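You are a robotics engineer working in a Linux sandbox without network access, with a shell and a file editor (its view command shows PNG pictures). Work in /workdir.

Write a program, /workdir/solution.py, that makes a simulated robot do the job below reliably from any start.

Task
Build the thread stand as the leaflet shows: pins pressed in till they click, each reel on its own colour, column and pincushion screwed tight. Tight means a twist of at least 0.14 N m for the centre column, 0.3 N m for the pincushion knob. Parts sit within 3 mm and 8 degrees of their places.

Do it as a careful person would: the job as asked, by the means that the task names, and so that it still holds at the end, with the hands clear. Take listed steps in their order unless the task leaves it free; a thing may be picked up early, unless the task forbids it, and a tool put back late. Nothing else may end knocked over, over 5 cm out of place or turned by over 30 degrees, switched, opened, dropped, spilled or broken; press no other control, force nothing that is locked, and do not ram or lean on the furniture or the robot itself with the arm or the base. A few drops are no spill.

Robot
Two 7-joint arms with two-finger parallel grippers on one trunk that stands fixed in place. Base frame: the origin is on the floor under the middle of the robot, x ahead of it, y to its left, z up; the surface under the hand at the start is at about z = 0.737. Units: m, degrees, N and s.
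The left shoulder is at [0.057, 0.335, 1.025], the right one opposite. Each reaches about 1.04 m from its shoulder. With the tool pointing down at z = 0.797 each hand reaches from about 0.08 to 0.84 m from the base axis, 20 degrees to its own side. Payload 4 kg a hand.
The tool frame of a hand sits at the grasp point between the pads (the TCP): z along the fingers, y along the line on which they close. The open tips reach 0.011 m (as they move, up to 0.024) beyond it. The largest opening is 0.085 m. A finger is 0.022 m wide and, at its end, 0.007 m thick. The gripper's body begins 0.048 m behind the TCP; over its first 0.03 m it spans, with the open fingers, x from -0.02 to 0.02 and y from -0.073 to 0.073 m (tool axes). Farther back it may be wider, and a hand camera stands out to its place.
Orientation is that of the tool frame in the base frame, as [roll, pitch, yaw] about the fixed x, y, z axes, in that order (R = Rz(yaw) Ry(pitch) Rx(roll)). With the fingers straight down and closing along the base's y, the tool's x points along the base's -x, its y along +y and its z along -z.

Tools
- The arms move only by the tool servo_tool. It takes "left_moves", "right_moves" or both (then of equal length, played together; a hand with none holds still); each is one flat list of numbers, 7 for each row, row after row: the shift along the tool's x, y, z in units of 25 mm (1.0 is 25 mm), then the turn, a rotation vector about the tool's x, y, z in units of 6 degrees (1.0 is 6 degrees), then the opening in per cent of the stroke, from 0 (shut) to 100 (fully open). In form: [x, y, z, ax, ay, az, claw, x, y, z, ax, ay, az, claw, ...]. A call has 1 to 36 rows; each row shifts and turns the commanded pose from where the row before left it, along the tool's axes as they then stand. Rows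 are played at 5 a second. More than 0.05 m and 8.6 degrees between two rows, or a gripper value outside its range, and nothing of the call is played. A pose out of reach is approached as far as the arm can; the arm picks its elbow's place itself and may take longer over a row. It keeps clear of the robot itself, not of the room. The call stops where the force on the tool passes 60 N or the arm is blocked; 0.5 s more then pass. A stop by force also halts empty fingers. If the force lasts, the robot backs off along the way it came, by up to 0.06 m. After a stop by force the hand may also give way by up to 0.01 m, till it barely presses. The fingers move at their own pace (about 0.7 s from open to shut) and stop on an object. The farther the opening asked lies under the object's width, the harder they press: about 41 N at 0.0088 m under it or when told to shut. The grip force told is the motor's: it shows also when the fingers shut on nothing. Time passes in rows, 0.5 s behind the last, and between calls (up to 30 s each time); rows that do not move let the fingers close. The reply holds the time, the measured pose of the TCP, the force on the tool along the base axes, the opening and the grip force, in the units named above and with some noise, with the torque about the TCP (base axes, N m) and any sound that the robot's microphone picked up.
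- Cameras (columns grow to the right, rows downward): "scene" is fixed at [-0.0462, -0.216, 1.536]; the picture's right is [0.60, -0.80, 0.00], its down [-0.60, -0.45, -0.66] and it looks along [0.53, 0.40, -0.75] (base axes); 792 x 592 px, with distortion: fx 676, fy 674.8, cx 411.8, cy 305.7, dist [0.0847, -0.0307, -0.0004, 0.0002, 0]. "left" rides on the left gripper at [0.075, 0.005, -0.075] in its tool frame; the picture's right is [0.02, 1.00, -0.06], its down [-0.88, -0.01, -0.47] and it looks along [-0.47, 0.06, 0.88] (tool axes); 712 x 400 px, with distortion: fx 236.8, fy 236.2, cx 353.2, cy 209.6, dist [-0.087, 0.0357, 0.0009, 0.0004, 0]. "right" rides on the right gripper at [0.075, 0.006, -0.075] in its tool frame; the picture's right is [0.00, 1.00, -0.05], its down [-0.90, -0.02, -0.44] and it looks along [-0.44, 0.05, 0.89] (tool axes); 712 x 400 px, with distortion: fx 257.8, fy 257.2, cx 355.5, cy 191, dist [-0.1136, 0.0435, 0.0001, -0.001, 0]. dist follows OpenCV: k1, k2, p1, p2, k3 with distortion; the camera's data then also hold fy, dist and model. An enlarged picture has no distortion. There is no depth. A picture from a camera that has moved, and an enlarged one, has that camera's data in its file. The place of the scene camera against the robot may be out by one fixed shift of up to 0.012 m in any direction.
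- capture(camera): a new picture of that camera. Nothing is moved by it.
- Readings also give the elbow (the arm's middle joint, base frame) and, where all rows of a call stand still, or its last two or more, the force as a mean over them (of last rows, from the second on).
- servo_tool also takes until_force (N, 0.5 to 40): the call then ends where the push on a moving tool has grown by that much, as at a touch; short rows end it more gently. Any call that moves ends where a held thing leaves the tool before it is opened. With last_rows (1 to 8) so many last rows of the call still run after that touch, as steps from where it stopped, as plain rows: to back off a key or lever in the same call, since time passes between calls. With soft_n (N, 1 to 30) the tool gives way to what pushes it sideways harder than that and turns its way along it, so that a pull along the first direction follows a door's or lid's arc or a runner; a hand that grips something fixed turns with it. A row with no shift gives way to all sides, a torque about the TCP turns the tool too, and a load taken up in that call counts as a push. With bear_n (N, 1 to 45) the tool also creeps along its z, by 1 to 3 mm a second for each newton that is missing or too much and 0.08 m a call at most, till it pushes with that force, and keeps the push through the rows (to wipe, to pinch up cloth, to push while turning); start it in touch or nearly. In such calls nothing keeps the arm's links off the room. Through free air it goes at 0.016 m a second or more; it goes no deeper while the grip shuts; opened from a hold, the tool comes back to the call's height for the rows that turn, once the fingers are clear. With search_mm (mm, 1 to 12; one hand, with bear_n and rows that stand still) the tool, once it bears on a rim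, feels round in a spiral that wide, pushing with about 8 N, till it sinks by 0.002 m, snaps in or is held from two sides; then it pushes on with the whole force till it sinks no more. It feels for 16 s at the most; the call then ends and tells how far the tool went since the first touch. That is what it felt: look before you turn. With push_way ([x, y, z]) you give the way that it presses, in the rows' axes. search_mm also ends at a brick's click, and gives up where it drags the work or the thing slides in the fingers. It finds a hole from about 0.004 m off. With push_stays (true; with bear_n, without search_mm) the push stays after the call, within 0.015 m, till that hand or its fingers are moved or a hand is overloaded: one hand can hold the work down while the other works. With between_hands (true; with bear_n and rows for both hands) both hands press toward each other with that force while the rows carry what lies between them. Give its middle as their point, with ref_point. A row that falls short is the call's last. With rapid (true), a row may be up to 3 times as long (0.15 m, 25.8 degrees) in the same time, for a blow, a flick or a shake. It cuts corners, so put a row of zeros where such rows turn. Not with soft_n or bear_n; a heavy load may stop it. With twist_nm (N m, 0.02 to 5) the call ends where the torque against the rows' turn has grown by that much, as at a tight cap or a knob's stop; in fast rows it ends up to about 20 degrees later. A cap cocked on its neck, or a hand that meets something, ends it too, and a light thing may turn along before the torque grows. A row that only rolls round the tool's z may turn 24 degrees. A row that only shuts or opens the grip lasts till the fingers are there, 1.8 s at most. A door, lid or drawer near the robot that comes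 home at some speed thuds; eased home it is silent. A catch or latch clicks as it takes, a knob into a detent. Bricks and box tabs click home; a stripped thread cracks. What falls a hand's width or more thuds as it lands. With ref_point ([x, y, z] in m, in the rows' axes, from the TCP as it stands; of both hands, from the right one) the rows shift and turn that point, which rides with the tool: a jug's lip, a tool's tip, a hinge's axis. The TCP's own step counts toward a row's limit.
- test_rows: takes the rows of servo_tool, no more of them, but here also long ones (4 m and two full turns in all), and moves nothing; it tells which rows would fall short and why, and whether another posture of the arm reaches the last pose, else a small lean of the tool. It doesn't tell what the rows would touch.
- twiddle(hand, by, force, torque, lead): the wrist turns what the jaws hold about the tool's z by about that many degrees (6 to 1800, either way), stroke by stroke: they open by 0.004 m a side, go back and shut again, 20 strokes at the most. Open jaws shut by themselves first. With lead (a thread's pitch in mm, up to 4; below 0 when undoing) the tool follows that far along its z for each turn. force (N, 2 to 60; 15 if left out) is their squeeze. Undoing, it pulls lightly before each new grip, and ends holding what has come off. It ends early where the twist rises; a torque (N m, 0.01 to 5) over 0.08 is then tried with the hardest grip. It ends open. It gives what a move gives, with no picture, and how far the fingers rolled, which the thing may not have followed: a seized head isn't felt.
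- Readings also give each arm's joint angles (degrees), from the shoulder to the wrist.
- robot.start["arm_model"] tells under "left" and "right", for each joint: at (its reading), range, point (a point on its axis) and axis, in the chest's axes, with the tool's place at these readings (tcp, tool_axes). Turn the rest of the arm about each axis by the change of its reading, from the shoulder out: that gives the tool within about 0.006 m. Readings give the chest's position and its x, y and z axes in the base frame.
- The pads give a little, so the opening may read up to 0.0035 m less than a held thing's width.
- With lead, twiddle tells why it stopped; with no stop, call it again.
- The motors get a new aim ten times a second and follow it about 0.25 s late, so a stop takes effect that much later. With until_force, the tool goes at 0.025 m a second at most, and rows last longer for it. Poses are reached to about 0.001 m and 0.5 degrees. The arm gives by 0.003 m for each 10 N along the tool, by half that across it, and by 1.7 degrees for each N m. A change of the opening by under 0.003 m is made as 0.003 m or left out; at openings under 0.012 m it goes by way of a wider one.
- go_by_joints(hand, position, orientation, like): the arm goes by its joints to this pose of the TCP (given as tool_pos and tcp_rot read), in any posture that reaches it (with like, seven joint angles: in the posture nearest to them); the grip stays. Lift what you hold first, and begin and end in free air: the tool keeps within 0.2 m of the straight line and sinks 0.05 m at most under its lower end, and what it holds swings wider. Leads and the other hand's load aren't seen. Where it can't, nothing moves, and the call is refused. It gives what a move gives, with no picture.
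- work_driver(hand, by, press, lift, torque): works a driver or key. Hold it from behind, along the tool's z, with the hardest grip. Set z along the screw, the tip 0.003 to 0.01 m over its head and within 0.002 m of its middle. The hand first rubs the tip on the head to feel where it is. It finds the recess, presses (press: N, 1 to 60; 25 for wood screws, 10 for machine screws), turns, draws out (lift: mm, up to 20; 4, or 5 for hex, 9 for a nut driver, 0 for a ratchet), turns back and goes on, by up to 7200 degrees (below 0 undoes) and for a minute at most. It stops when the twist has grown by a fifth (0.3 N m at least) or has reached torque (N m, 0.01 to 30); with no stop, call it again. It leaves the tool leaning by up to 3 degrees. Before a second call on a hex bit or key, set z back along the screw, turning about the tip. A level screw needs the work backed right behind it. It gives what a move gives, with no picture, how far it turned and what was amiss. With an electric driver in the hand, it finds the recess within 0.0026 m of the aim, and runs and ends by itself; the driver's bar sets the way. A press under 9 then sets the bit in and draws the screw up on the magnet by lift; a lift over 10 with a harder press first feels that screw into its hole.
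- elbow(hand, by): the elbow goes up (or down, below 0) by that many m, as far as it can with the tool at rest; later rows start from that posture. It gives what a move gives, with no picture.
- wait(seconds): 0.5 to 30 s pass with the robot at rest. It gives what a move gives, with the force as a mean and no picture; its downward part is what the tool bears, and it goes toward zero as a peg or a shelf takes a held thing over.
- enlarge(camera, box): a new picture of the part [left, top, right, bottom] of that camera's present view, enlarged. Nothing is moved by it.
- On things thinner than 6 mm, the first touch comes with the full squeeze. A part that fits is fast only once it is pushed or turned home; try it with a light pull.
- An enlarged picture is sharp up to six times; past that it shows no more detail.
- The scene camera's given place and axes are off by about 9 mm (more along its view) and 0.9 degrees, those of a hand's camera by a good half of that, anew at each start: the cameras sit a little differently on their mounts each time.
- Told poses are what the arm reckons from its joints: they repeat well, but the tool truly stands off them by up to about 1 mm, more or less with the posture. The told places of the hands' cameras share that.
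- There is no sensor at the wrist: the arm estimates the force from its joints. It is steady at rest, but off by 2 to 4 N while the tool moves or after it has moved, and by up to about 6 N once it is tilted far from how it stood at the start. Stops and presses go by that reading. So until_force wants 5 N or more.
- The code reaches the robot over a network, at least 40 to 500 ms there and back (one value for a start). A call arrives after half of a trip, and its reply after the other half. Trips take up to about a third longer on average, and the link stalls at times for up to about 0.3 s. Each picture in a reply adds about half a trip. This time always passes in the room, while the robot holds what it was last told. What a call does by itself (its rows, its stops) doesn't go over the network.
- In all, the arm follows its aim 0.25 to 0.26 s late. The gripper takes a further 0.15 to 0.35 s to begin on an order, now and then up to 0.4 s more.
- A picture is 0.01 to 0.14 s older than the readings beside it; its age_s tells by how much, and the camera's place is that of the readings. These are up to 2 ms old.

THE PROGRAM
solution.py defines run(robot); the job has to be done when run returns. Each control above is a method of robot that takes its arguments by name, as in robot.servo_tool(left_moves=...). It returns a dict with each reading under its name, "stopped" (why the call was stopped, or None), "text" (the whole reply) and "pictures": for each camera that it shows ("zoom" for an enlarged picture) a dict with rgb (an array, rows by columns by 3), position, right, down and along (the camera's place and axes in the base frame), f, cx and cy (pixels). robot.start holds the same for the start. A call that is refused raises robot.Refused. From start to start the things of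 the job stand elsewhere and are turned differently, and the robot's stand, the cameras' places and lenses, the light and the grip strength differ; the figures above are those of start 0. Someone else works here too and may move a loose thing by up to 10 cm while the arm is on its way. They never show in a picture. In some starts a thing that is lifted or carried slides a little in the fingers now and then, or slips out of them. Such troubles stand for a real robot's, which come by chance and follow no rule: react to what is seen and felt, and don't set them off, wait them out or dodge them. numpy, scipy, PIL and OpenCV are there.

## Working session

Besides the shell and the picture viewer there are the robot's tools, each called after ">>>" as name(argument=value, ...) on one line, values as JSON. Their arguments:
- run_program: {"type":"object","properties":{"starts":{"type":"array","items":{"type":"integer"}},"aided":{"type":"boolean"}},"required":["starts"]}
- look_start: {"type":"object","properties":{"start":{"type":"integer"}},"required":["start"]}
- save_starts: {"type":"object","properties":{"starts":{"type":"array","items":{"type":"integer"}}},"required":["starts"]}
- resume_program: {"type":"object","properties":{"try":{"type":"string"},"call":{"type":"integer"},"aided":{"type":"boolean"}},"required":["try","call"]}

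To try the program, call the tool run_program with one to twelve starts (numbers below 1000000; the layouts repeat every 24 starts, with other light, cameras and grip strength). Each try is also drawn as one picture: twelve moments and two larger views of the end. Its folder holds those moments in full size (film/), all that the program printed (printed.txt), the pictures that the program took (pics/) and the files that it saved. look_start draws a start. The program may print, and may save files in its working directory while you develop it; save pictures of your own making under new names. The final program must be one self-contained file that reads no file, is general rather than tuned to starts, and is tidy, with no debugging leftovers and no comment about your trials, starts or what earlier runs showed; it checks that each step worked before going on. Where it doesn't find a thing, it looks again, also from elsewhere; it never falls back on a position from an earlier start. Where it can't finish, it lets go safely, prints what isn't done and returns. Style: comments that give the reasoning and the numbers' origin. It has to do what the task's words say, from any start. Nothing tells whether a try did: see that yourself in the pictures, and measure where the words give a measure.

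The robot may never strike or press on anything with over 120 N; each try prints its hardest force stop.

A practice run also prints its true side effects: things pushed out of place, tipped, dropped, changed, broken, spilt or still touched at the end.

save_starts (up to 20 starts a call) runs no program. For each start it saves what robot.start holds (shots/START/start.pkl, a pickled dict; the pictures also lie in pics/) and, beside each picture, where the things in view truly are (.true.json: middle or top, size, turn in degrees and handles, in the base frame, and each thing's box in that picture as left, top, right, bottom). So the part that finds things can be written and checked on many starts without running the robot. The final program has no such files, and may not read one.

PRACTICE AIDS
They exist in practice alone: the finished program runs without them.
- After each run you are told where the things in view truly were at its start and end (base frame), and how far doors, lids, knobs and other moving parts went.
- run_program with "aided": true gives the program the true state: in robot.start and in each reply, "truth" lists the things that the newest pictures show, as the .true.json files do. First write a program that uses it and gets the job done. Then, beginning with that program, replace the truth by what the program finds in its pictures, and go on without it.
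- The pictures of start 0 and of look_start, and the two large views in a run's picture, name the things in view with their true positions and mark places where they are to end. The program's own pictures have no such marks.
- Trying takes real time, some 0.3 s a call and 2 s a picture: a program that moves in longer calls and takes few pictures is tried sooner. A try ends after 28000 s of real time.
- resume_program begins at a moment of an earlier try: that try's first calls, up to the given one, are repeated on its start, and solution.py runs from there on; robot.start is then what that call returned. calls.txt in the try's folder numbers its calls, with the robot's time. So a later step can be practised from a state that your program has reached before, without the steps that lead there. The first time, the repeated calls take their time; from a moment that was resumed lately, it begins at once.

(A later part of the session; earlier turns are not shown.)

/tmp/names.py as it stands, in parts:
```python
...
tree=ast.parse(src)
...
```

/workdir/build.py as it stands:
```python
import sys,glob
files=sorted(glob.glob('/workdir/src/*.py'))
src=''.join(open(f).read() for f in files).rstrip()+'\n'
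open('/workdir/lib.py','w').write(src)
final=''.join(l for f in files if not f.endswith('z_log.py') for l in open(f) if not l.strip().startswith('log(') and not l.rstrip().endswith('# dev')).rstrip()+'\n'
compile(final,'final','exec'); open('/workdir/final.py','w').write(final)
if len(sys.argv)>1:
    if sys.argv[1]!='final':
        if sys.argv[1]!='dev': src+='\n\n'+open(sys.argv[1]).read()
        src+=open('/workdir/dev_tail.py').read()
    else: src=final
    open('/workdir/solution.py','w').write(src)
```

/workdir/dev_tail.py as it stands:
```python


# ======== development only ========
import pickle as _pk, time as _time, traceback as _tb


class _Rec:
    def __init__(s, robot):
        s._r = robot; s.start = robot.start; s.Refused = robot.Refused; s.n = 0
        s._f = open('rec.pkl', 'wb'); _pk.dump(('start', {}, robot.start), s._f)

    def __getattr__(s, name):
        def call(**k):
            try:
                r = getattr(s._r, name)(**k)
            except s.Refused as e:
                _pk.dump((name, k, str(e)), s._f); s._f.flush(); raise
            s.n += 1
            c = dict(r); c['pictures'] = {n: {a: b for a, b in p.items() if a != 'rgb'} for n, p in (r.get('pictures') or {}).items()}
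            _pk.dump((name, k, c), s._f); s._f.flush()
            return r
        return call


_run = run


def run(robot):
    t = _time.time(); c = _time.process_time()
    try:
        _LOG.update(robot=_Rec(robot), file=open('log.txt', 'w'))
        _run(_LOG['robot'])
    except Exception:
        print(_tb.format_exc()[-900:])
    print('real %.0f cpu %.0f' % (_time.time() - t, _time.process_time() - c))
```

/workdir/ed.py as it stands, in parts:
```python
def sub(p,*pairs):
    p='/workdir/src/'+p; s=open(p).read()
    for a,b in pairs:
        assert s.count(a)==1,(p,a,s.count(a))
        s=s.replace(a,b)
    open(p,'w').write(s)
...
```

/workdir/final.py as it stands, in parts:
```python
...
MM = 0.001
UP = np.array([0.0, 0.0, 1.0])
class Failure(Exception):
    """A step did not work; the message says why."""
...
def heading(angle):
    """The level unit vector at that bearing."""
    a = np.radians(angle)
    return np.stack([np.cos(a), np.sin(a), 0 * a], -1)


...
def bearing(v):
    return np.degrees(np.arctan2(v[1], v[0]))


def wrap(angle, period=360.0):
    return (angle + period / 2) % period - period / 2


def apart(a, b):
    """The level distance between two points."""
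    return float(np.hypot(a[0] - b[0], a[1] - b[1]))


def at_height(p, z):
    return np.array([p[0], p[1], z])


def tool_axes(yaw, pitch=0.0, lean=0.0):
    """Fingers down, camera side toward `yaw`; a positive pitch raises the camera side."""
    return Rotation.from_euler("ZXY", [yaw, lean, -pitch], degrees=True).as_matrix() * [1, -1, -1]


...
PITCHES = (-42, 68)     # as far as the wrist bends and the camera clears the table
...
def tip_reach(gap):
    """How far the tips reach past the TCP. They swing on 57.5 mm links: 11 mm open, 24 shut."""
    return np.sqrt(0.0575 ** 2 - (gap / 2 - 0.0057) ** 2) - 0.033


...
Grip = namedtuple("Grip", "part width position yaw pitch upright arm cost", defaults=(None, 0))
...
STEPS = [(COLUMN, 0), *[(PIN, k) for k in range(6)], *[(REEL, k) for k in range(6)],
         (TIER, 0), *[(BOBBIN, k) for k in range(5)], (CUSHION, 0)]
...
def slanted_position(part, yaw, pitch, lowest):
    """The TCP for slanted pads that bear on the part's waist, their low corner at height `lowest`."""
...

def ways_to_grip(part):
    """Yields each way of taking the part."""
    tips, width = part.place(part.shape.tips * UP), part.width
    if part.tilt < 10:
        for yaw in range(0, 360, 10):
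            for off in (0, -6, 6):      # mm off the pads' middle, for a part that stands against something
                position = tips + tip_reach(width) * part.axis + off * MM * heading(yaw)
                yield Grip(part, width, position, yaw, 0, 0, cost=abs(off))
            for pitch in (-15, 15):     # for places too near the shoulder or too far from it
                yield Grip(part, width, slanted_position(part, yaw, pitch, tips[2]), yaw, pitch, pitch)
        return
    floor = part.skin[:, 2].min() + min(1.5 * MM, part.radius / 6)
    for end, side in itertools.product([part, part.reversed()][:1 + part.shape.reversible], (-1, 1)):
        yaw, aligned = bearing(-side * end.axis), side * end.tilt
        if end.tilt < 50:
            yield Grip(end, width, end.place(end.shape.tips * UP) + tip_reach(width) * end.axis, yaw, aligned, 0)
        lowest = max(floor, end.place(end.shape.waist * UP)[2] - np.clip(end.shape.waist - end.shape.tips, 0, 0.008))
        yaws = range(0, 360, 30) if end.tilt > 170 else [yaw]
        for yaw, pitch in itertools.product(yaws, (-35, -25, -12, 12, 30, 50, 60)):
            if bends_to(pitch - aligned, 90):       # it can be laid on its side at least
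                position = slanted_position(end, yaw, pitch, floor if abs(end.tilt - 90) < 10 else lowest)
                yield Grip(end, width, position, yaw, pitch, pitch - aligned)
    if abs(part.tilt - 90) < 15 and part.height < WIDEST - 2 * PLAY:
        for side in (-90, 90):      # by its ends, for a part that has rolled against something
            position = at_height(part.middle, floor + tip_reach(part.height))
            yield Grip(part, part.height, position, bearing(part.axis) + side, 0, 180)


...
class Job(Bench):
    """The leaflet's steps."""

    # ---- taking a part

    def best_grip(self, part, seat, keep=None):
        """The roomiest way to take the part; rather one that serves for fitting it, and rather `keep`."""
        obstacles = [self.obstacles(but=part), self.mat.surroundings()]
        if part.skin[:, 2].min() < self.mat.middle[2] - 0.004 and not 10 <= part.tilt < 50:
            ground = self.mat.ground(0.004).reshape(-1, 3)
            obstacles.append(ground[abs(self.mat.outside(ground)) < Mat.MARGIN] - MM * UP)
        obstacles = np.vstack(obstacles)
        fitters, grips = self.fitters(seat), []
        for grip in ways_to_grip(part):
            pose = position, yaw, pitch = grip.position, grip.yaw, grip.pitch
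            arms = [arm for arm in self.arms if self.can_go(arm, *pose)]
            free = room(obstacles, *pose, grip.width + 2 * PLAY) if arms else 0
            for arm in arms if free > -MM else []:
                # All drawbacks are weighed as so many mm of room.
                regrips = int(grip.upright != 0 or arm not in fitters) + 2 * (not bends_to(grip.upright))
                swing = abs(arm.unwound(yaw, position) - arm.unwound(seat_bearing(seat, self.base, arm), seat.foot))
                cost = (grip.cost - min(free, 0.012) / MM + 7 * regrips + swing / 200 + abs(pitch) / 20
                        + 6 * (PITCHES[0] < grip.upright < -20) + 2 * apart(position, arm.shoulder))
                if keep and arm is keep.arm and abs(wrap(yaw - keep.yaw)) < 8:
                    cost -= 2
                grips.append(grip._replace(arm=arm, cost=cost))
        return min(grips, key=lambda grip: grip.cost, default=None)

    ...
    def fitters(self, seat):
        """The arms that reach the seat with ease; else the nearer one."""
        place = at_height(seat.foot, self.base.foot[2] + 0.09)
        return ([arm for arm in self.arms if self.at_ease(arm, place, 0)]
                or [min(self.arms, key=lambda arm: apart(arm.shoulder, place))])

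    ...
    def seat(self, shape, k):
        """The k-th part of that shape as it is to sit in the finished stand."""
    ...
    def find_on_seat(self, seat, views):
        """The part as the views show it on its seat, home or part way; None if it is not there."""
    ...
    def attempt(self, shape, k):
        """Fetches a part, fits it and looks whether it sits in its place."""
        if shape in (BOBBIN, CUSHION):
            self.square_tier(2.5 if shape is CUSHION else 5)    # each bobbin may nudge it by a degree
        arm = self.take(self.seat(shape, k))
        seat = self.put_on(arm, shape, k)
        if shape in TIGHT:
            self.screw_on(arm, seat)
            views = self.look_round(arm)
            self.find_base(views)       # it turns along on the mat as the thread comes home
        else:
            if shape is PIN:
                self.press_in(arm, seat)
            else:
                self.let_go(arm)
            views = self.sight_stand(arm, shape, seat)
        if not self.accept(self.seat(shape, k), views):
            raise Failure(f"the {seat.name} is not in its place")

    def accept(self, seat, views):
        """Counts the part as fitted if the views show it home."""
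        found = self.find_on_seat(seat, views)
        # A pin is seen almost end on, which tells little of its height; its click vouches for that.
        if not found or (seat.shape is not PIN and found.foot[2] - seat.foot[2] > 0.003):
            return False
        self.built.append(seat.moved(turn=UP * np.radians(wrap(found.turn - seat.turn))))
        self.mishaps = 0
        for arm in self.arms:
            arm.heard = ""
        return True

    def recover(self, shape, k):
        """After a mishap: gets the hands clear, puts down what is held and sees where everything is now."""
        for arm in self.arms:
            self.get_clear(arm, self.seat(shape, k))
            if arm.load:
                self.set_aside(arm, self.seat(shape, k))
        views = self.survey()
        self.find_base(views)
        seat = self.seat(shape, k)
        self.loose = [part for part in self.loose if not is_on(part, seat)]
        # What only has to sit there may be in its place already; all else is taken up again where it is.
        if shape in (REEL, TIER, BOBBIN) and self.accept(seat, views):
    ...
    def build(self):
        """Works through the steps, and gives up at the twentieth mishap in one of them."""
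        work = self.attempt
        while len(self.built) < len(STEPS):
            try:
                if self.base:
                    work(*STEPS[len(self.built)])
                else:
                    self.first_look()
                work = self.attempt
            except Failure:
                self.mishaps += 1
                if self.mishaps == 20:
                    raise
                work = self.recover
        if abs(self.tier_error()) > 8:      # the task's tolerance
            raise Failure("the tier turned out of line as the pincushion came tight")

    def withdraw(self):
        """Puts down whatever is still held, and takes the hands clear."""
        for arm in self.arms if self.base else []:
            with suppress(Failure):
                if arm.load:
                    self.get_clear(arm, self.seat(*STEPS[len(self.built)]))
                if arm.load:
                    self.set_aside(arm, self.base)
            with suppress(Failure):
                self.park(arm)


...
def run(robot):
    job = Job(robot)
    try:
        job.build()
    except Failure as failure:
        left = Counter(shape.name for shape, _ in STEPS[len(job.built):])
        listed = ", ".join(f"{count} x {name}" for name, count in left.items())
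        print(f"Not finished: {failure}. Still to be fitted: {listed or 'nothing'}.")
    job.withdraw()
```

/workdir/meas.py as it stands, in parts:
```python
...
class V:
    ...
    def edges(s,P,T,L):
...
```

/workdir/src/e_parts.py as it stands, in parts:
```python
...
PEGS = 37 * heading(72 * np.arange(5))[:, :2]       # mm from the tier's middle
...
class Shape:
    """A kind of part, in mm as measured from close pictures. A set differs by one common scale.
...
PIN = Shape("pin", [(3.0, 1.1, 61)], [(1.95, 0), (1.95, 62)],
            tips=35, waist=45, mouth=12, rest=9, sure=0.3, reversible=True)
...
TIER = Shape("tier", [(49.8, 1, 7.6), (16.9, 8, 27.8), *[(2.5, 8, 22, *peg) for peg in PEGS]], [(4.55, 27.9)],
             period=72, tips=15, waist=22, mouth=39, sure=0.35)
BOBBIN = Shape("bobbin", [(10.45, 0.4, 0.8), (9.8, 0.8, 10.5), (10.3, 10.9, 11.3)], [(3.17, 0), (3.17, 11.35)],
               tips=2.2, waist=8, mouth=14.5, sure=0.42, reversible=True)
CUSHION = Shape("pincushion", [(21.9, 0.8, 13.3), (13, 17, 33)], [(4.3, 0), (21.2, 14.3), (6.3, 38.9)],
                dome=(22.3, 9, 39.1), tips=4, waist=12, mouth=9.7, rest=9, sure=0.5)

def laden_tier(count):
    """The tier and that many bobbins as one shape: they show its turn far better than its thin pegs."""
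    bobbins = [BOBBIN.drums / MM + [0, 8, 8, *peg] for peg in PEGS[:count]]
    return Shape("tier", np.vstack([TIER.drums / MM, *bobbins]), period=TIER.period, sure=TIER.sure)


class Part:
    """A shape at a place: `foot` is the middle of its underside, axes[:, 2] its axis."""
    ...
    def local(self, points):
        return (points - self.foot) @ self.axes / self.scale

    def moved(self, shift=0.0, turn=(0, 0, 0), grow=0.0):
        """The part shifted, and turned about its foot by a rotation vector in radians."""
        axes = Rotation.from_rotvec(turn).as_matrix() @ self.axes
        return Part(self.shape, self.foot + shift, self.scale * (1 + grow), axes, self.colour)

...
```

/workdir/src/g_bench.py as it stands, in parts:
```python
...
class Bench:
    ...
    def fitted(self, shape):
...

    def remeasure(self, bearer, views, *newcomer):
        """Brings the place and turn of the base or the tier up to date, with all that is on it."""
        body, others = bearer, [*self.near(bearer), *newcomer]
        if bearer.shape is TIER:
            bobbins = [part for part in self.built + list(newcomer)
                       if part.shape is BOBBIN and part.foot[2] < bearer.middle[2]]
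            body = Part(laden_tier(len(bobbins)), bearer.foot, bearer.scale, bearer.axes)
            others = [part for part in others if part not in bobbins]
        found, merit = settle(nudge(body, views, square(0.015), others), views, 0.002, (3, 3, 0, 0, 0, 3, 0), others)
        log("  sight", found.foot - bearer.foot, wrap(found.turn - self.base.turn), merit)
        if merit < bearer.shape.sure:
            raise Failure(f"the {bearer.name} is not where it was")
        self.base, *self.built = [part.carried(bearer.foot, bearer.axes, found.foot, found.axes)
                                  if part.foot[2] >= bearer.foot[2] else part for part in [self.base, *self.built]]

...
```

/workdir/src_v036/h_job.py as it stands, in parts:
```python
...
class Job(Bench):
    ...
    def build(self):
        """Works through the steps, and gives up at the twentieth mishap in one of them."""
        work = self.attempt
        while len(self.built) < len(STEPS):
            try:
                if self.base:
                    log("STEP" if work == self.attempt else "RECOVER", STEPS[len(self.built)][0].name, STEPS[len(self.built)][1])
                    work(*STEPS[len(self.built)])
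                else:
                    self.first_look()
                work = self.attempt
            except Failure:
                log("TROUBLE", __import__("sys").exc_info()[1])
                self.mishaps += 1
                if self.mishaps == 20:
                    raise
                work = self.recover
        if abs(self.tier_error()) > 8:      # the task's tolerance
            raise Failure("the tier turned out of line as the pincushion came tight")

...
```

```bash
cd /workdir && export OMP_NUM_THREADS=1; cat runs/036_start2004/pics/897_zoom.json; echo; python3 - <<'E'
from ed import *
sub('h_job.py',
('''def ways_to_grip(part):
    """Yields each way of taking the part."""
''','''def ways_to_grip(part, lead):
    """Yields each way of taking the part. Best the pads' middle is `lead` mm to the camera side of it."""
'''),
('''                yield Grip(part, width, position, yaw, 0, 0, cost=abs(off))
''','''                yield Grip(part, width, position, yaw, 0, 0, cost=abs(off - lead))
'''),
('''                yield Grip(part, width, slanted_position(part, yaw, pitch, tips[2]), yaw, pitch, pitch)
''','''                yield Grip(part, width, slanted_position(part, yaw, pitch, tips[2]), yaw, pitch, pitch, cost=lead)
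'''),
('''        for side in (-90, 90):      # by its ends, for a part that has rolled against something
            position = at_height(part.middle, floor + tip_reach(part.height))
            yield Grip(part, part.height, position, bearing(part.axis) + side, 0, 180)
''','''        # A part that has rolled against something is taken by its ends, if need be with the pads' very edges.
        for side, off in itertools.product((-90, 90), (0, -5, 5, -7.5, 7.5, -9, 9)):
            yaw = bearing(part.axis) + side
            position = at_height(part.middle, floor + tip_reach(part.height)) + off * MM * heading(yaw)
            yield Grip(part, part.height, position, yaw, 0, 180, cost=off ** 2 / 10)
'''),
('''        fitters, grips = self.fitters(seat), []
        for grip in ways_to_grip(part):
''','''        fitters, tree, grips = self.fitters(seat), KDTree(obstacles), []
        # The obstacles are drawn a few mm too large, so as mishaps mount a tighter fit is worth a guarded try.
        tightest = -min(1 + self.mishaps, 6) * MM
        # To put a bobbin back beside the pincushion, the fingers' links have to keep outward of it.
        for grip in ways_to_grip(part, 6 if self.fitted(CUSHION) else 0):
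'''),
('''            for arm in arms if free > -MM else []:
''','''            for arm in arms if free > tightest else []:
                eye = position + 0.03 * UP + tool_axes(yaw, pitch) @ arm.mount
                view = tree.query(np.linspace(part.middle, eye, 30)[3:])[0].min()   # room round the line of sight
'''),
('''                cost = (grip.cost - min(free, 0.012) / MM + 7 * regrips + swing / 200 + abs(pitch) / 20
                        + 6 * (PITCHES[0] < grip.upright < -20) + 2 * apart(position, arm.shoulder))
''','''                cost = (grip.cost - min(6 * free, free, 0.012) / MM - min(view, 0.008) / MM / 2 + 7 * regrips
                        + swing / 200 + abs(pitch) / 20 + 6 * (PITCHES[0] < grip.upright < -20)
                        + 2 * apart(position, arm.shoulder))
'''),
# ---- steps that may have to be done again
('''    """The leaflet's steps."""

''','''    """The leaflet's steps."""

    def __init__(self, robot):
        super().__init__(robot)
        self.to_do = list(STEPS)

'''),
('''        if shape in (BOBBIN, CUSHION):
            self.square_tier''','''        if shape in (BOBBIN, CUSHION) and not self.fitted(CUSHION):
            self.square_tier'''),
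('''            raise Failure(f"the {seat.name} is not in its place")

    def accept(self, seat, views):
        """Counts the part as fitted if the views show it home."""
        found = self.find_on_seat(seat, views)
        # A pin is seen almost end on, which tells little of its height; its click vouches for that.
        if not found or (seat.shape is not PIN and found.foot[2] - seat.foot[2] > 0.003):
            return False
        self.built.append(seat.moved(turn=UP * np.radians(wrap(found.turn - seat.turn))))
''','''            raise Failure(f"the {seat.name} is not in its place")
        if shape is CUSHION and not self.confirm_bobbins(views):
            raise Failure("a bobbin has jumped off its peg")

    def find_home(self, seat, views):
        """The part as the views show it on its seat, if it is within the task's 3 mm of home."""
        found = self.find_on_seat(seat, views)
        # A pin is seen almost end on, which tells little of its height; its click vouches for that.
        return found if found and (seat.shape is PIN or found.foot[2] - seat.foot[2] <= 0.003) else None

    def confirm_bobbins(self, views):
        """A jolt may throw bobbins off their short pegs; their steps are then to be done again. True if none is."""
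        lost = [part for part in self.built if part.shape is BOBBIN and not self.find_home(part, views)]
        for part in lost:
            self.built.remove(part)
            self.to_do.insert(0, (BOBBIN, peg_under(part, self.fitted(TIER))))
        return not lost

    def accept(self, seat, views):
        """Counts the present step as done if the views show its part home."""
        if not (found := self.find_home(seat, views)):
            return False
        self.built.append(seat.moved(turn=UP * np.radians(wrap(found.turn - seat.turn))))
        self.to_do.pop(0)
'''),
('''        while len(self.built) < len(STEPS):
''','''        while self.to_do:
'''),
('''STEPS[len(self.built)][0].name, STEPS[len(self.built)][1])
                    work(*STEPS[len(self.built)])''','''self.to_do[0][0].name, self.to_do[0][1])
                    work(*self.to_do[0])'''),
('self.seat(*STEPS[len(self.built)])','self.seat(*self.to_do[0])'),
('for shape, _ in STEPS[len(job.built):])','for shape, _ in job.to_do)'))
sub('e_parts.py',
('''def laden_tier(count):
    """The tier and that many bobbins as one shape: they show its turn far better than its thin pegs."""
    bobbins = [BOBBIN.drums / MM + [0, 8, 8, *peg] for peg in PEGS[:count]]
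    return Shape("tier", np.vstack([TIER.drums / MM, *bobbins]), period=TIER.period, sure=TIER.sure)
''','''def peg_under(bobbin, tier):
    """The number of the peg that the bobbin is on."""
    return round(bearing(tier.local(bobbin.foot)) / TIER.period) % len(PEGS)


def laden(tier, bobbins):
    """The tier and its bobbins as one part: they show its turn far better than its thin pegs."""
    drums = [BOBBIN.drums / MM + [0, 8, 8, *PEGS[peg_under(bobbin, tier)]] for bobbin in bobbins]
    shape = Shape("tier", np.vstack([TIER.drums / MM, *drums]), period=TIER.period, sure=TIER.sure)
    return Part(shape, tier.foot, tier.scale, tier.axes)
'''))
sub('g_bench.py',
('''            body = Part(laden_tier(len(bobbins)), bearer.foot, bearer.scale, bearer.axes)
            others = [part for part in others if part not in bobbins]
''','''            body, others = laden(bearer, bobbins), [part for part in others if part not in bobbins]
'''))
E
python3 build.py; python3 names.py final.py | tail -4; grep -n "len(self.built)\|STEPS" final.py
```

```text
{"position": [0.3907, -0.0078, 1.0796], "right": [0.5318, 0.8467, -0.0202], "down": [0.762, -0.4679, 0.4477], "along": [0.3696, -0.2535, -0.894], "f": 549.6, "cx": 368.1, "cy": 254.2, "age_s": 0.033}
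unused defs {'run'}
unused attrs set()
unknown attrs {'STEP', 'MARGIN', 'THICK', 'reshape', 'sum', 'append'}
long lines []
1103:STEPS = [(COLUMN, 0), *[(PIN, k) for k in range(6)], *[(REEL, k) for k in range(6)],
1163:        self.to_do = list(STEPS)
```

```bash
cd /workdir && ls src && wc -l src/*.py && python3 build.py && python3 names.py final.py | tail -4 && diff -r src src_v036 | head -300
```

```text
a_head.py
b_hand.py
c_arm.py
d_view.py
e_parts.py
f_mat.py
g_bench.py
h_job.py
z_log.py
   72 src/a_head.py
   49 src/b_hand.py
  195 src/c_arm.py
  156 src/d_view.py
  283 src/e_parts.py
   69 src/f_mat.py
  272 src/g_bench.py
  577 src/h_job.py
   18 src/z_log.py
 1691 total
unused defs {'run'}
unused attrs set()
unknown attrs {'STEP', 'sum', 'reshape', 'THICK', 'append', 'MARGIN'}
long lines []
diff -r src/d_view.py src_v036/d_view.py
19,22c19
<     """An enlarged picture of a hand's camera, which is a plain pinhole picture.
< 
<     Two dozen of them are in use at once, so their images are kept as integers to spare memory.
<     """
---
>     """An enlarged picture of a hand's camera, which is a plain pinhole picture."""
27c24
<         self.smooth = cv2.GaussianBlur(256 * np.uint16(self.rgb), (0, 0), 0.8)
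---
>         self.smooth = cv2.GaussianBlur(np.float32(self.rgb), (0, 0), 0.8)
61,63d57
<     def colours(self, points):
<         return sample(self.smooth, self.project(points)) / np.float32(256)
< 
69c63
<         pixels = np.array([np.float32(self.project(row)) for row in grid])
---
>         pixels = self.project(grid)
76,77c70
<         bobbin on the grey mat counts in full, the table's grain hardly. The range from -1 to 1
<         is kept as 0 to 254.
---
>         bobbin on the grey mat counts in full, the table's grain hardly.
84,86c77,78
<             whole = np.float32(xx + yy + 3 + 2 * grain ** 2)
<             self.fields[width] = np.dstack([np.uint8(127.5 + 127 * part / whole) * self.free
<                                             for part in (yy - xx, -2 * xy, 0)])
---
>             strength = np.float32(self.free / (xx + yy + 3 + 2 * grain ** 2))
>             self.fields[width] = np.dstack([(yy - xx) * strength, -2 * xy * strength, self.free])
95c87
<         lines = self.colours(points[:, None] + across[:, None] * ticks[:, None])
---
>         lines = sample(self.smooth, self.project(points[:, None] + across[:, None] * ticks[:, None]))
114,115c106
<         # Seen at a slant of over 50 degrees, a mark is too blurred.
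<         shown &= np.array([np.linalg.norm(row - view.eye, axis=1) < 1.6 * (view.eye[2] - z) for row in grid])
---
>         shown &= np.linalg.norm(grid - view.eye, axis=-1) < 1.6 * (view.eye[2] - z)     # up to a slant of 50 degrees
diff -r src/e_parts.py src_v036/e_parts.py
62,71c62,65
< def peg_under(bobbin, tier):
<     """The number of the peg that the bobbin is on."""
<     return round(bearing(tier.local(bobbin.foot)) / TIER.period) % len(PEGS)
< 
< 
< def laden(tier, bobbins):
<     """The tier and its bobbins as one part: they show its turn far better than its thin pegs."""
<     drums = [BOBBIN.drums / MM + [0, 8, 8, *PEGS[peg_under(bobbin, tier)]] for bobbin in bobbins]
<     shape = Shape("tier", np.vstack([TIER.drums / MM, *drums]), period=TIER.period, sure=TIER.sure)
<     return Part(shape, tier.foot, tier.scale, tier.axes)
---
> def laden_tier(count):
>     """The tier and that many bobbins as one shape: they show its turn far better than its thin pegs."""
>     bobbins = [BOBBIN.drums / MM + [0, 8, 8, *peg] for peg in PEGS[:count]]
>     return Shape("tier", np.vstack([TIER.drums / MM, *bobbins]), period=TIER.period, sure=TIER.sure)
185,188c179,180
<         found = found * np.float32(1 / 127 / len(points))
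<         cos, sin = np.cos(angle), np.sin(angle)
<         total += found @ np.float32([cos, sin, -cos - sin]).T.ravel()       # the third takes the offset out
<         weight += found @ np.float32(np.tile(UP, len(points)))
---
>         total += found @ np.float32(heading(np.degrees(angle))).ravel() / len(points)
>         weight += found @ np.float32(np.tile(UP, len(points))) / len(points)
diff -r src/g_bench.py src_v036/g_bench.py
15c15
<         seen.append(view.colours(points[None])[0][free])
---
>         seen.append(sample(view.smooth, view.project(points)[None])[0][free])
150c150,151
<             body, others = laden(bearer, bobbins), [part for part in others if part not in bobbins]
---
>             body = Part(laden_tier(len(bobbins)), bearer.foot, bearer.scale, bearer.axes)
>             others = [part for part in others if part not in bobbins]
diff -r src/h_job.py src_v036/h_job.py
31,32c31,32
< def ways_to_grip(part, lead):
<     """Yields each way of taking the part. Best the pads' middle is `lead` mm to the camera side of it."""
---
> def ways_to_grip(part):
>     """Yields each way of taking the part."""
38c38
<                 yield Grip(part, width, position, yaw, 0, 0, cost=abs(off - lead))
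---
>                 yield Grip(part, width, position, yaw, 0, 0, cost=abs(off))
40c40
<                 yield Grip(part, width, slanted_position(part, yaw, pitch, tips[2]), yaw, pitch, pitch, cost=lead)
---
>                 yield Grip(part, width, slanted_position(part, yaw, pitch, tips[2]), yaw, pitch, pitch)
54,58c54,56
<         # A part that has rolled against something is taken by its ends, if need be with the pads' very edges.
<         for side, off in itertools.product((-90, 90), (0, -5, 5, -7.5, 7.5, -9, 9)):
<             yaw = bearing(part.axis) + side
<             position = at_height(part.middle, floor + tip_reach(part.height)) + off * MM * heading(yaw)
<             yield Grip(part, part.height, position, yaw, 0, 180, cost=off ** 2 / 10)
---
>         for side in (-90, 90):      # by its ends, for a part that has rolled against something
>             position = at_height(part.middle, floor + tip_reach(part.height))
>             yield Grip(part, part.height, position, bearing(part.axis) + side, 0, 180)
69,72d66
<     def __init__(self, robot):
<         super().__init__(robot)
<         self.to_do = list(STEPS)
< 
82,86c76,77
<         fitters, tree, grips = self.fitters(seat), KDTree(obstacles), []
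<         # The obstacles are drawn a few mm too large, so as mishaps mount a tighter fit is worth a guarded try.
<         tightest = -min(1 + self.mishaps, 6) * MM
<         # To put a bobbin back beside the pincushion, the fingers' links have to keep outward of it.
<         for grip in ways_to_grip(part, 6 if self.fitted(CUSHION) else 0):
---
>         fitters, grips = self.fitters(seat), []
>         for grip in ways_to_grip(part):
90,92c81
<             for arm in arms if free > tightest else []:
<                 eye = position + 0.03 * UP + tool_axes(yaw, pitch) @ arm.mount
<                 view = tree.query(np.linspace(part.middle, eye, 30)[3:])[0].min()   # room round the line of sight
---
>             for arm in arms if free > -MM else []:
96,98c85,86
<                 cost = (grip.cost - min(6 * free, free, 0.012) / MM - min(view, 0.008) / MM / 2 + 7 * regrips
<                         + swing / 200 + abs(pitch) / 20 + 6 * (PITCHES[0] < grip.upright < -20)
<                         + 2 * apart(position, arm.shoulder))
---
>                 cost = (grip.cost - min(free, 0.012) / MM + 7 * regrips + swing / 200 + abs(pitch) / 20
>                         + 6 * (PITCHES[0] < grip.upright < -20) + 2 * apart(position, arm.shoulder))
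462c450
<         if shape in (BOBBIN, CUSHION) and not self.fitted(CUSHION):
---
>         if shape in (BOBBIN, CUSHION):
478,479d465
<         if shape is CUSHION and not self.confirm_bobbins(views):
<             raise Failure("a bobbin has jumped off its peg")
481,482c467,468
<     def find_home(self, seat, views):
<         """The part as the views show it on its seat, if it is within the task's 3 mm of home."""
---
>     def accept(self, seat, views):
>         """Counts the part as fitted if the views show it home."""
485,497c471
<         return found if found and (seat.shape is PIN or found.foot[2] - seat.foot[2] <= 0.003) else None
< 
<     def confirm_bobbins(self, views):
<         """A jolt may throw bobbins off their short pegs; their steps are then to be done again. True if none is."""
<         lost = [part for part in self.built if part.shape is BOBBIN and not self.find_home(part, views)]
<         for part in lost:
<             self.built.remove(part)
<             self.to_do.insert(0, (BOBBIN, peg_under(part, self.fitted(TIER))))
<         return not lost
< 
<     def accept(self, seat, views):
<         """Counts the present step as done if the views show its part home."""
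<         if not (found := self.find_home(seat, views)):
---
>         if not found or (seat.shape is not PIN and found.foot[2] - seat.foot[2] > 0.003):
500d473
<         self.to_do.pop(0)
533c506
<         while self.to_do:
---
>         while len(self.built) < len(STEPS):
536,537c509,510
<                     log("STEP" if work == self.attempt else "RECOVER", self.to_do[0][0].name, self.to_do[0][1])
<                     work(*self.to_do[0])
---
>                     log("STEP" if work == self.attempt else "RECOVER", STEPS[len(self.built)][0].name, STEPS[len(self.built)][1])
>                     work(*STEPS[len(self.built)])
555c528
<                     self.get_clear(arm, self.seat(*self.to_do[0]))
---
>                     self.get_clear(arm, self.seat(*STEPS[len(self.built)]))
572c545
<         left = Counter(shape.name for shape, _ in job.to_do)
---
>         left = Counter(shape.name for shape, _ in STEPS[len(job.built):])
```

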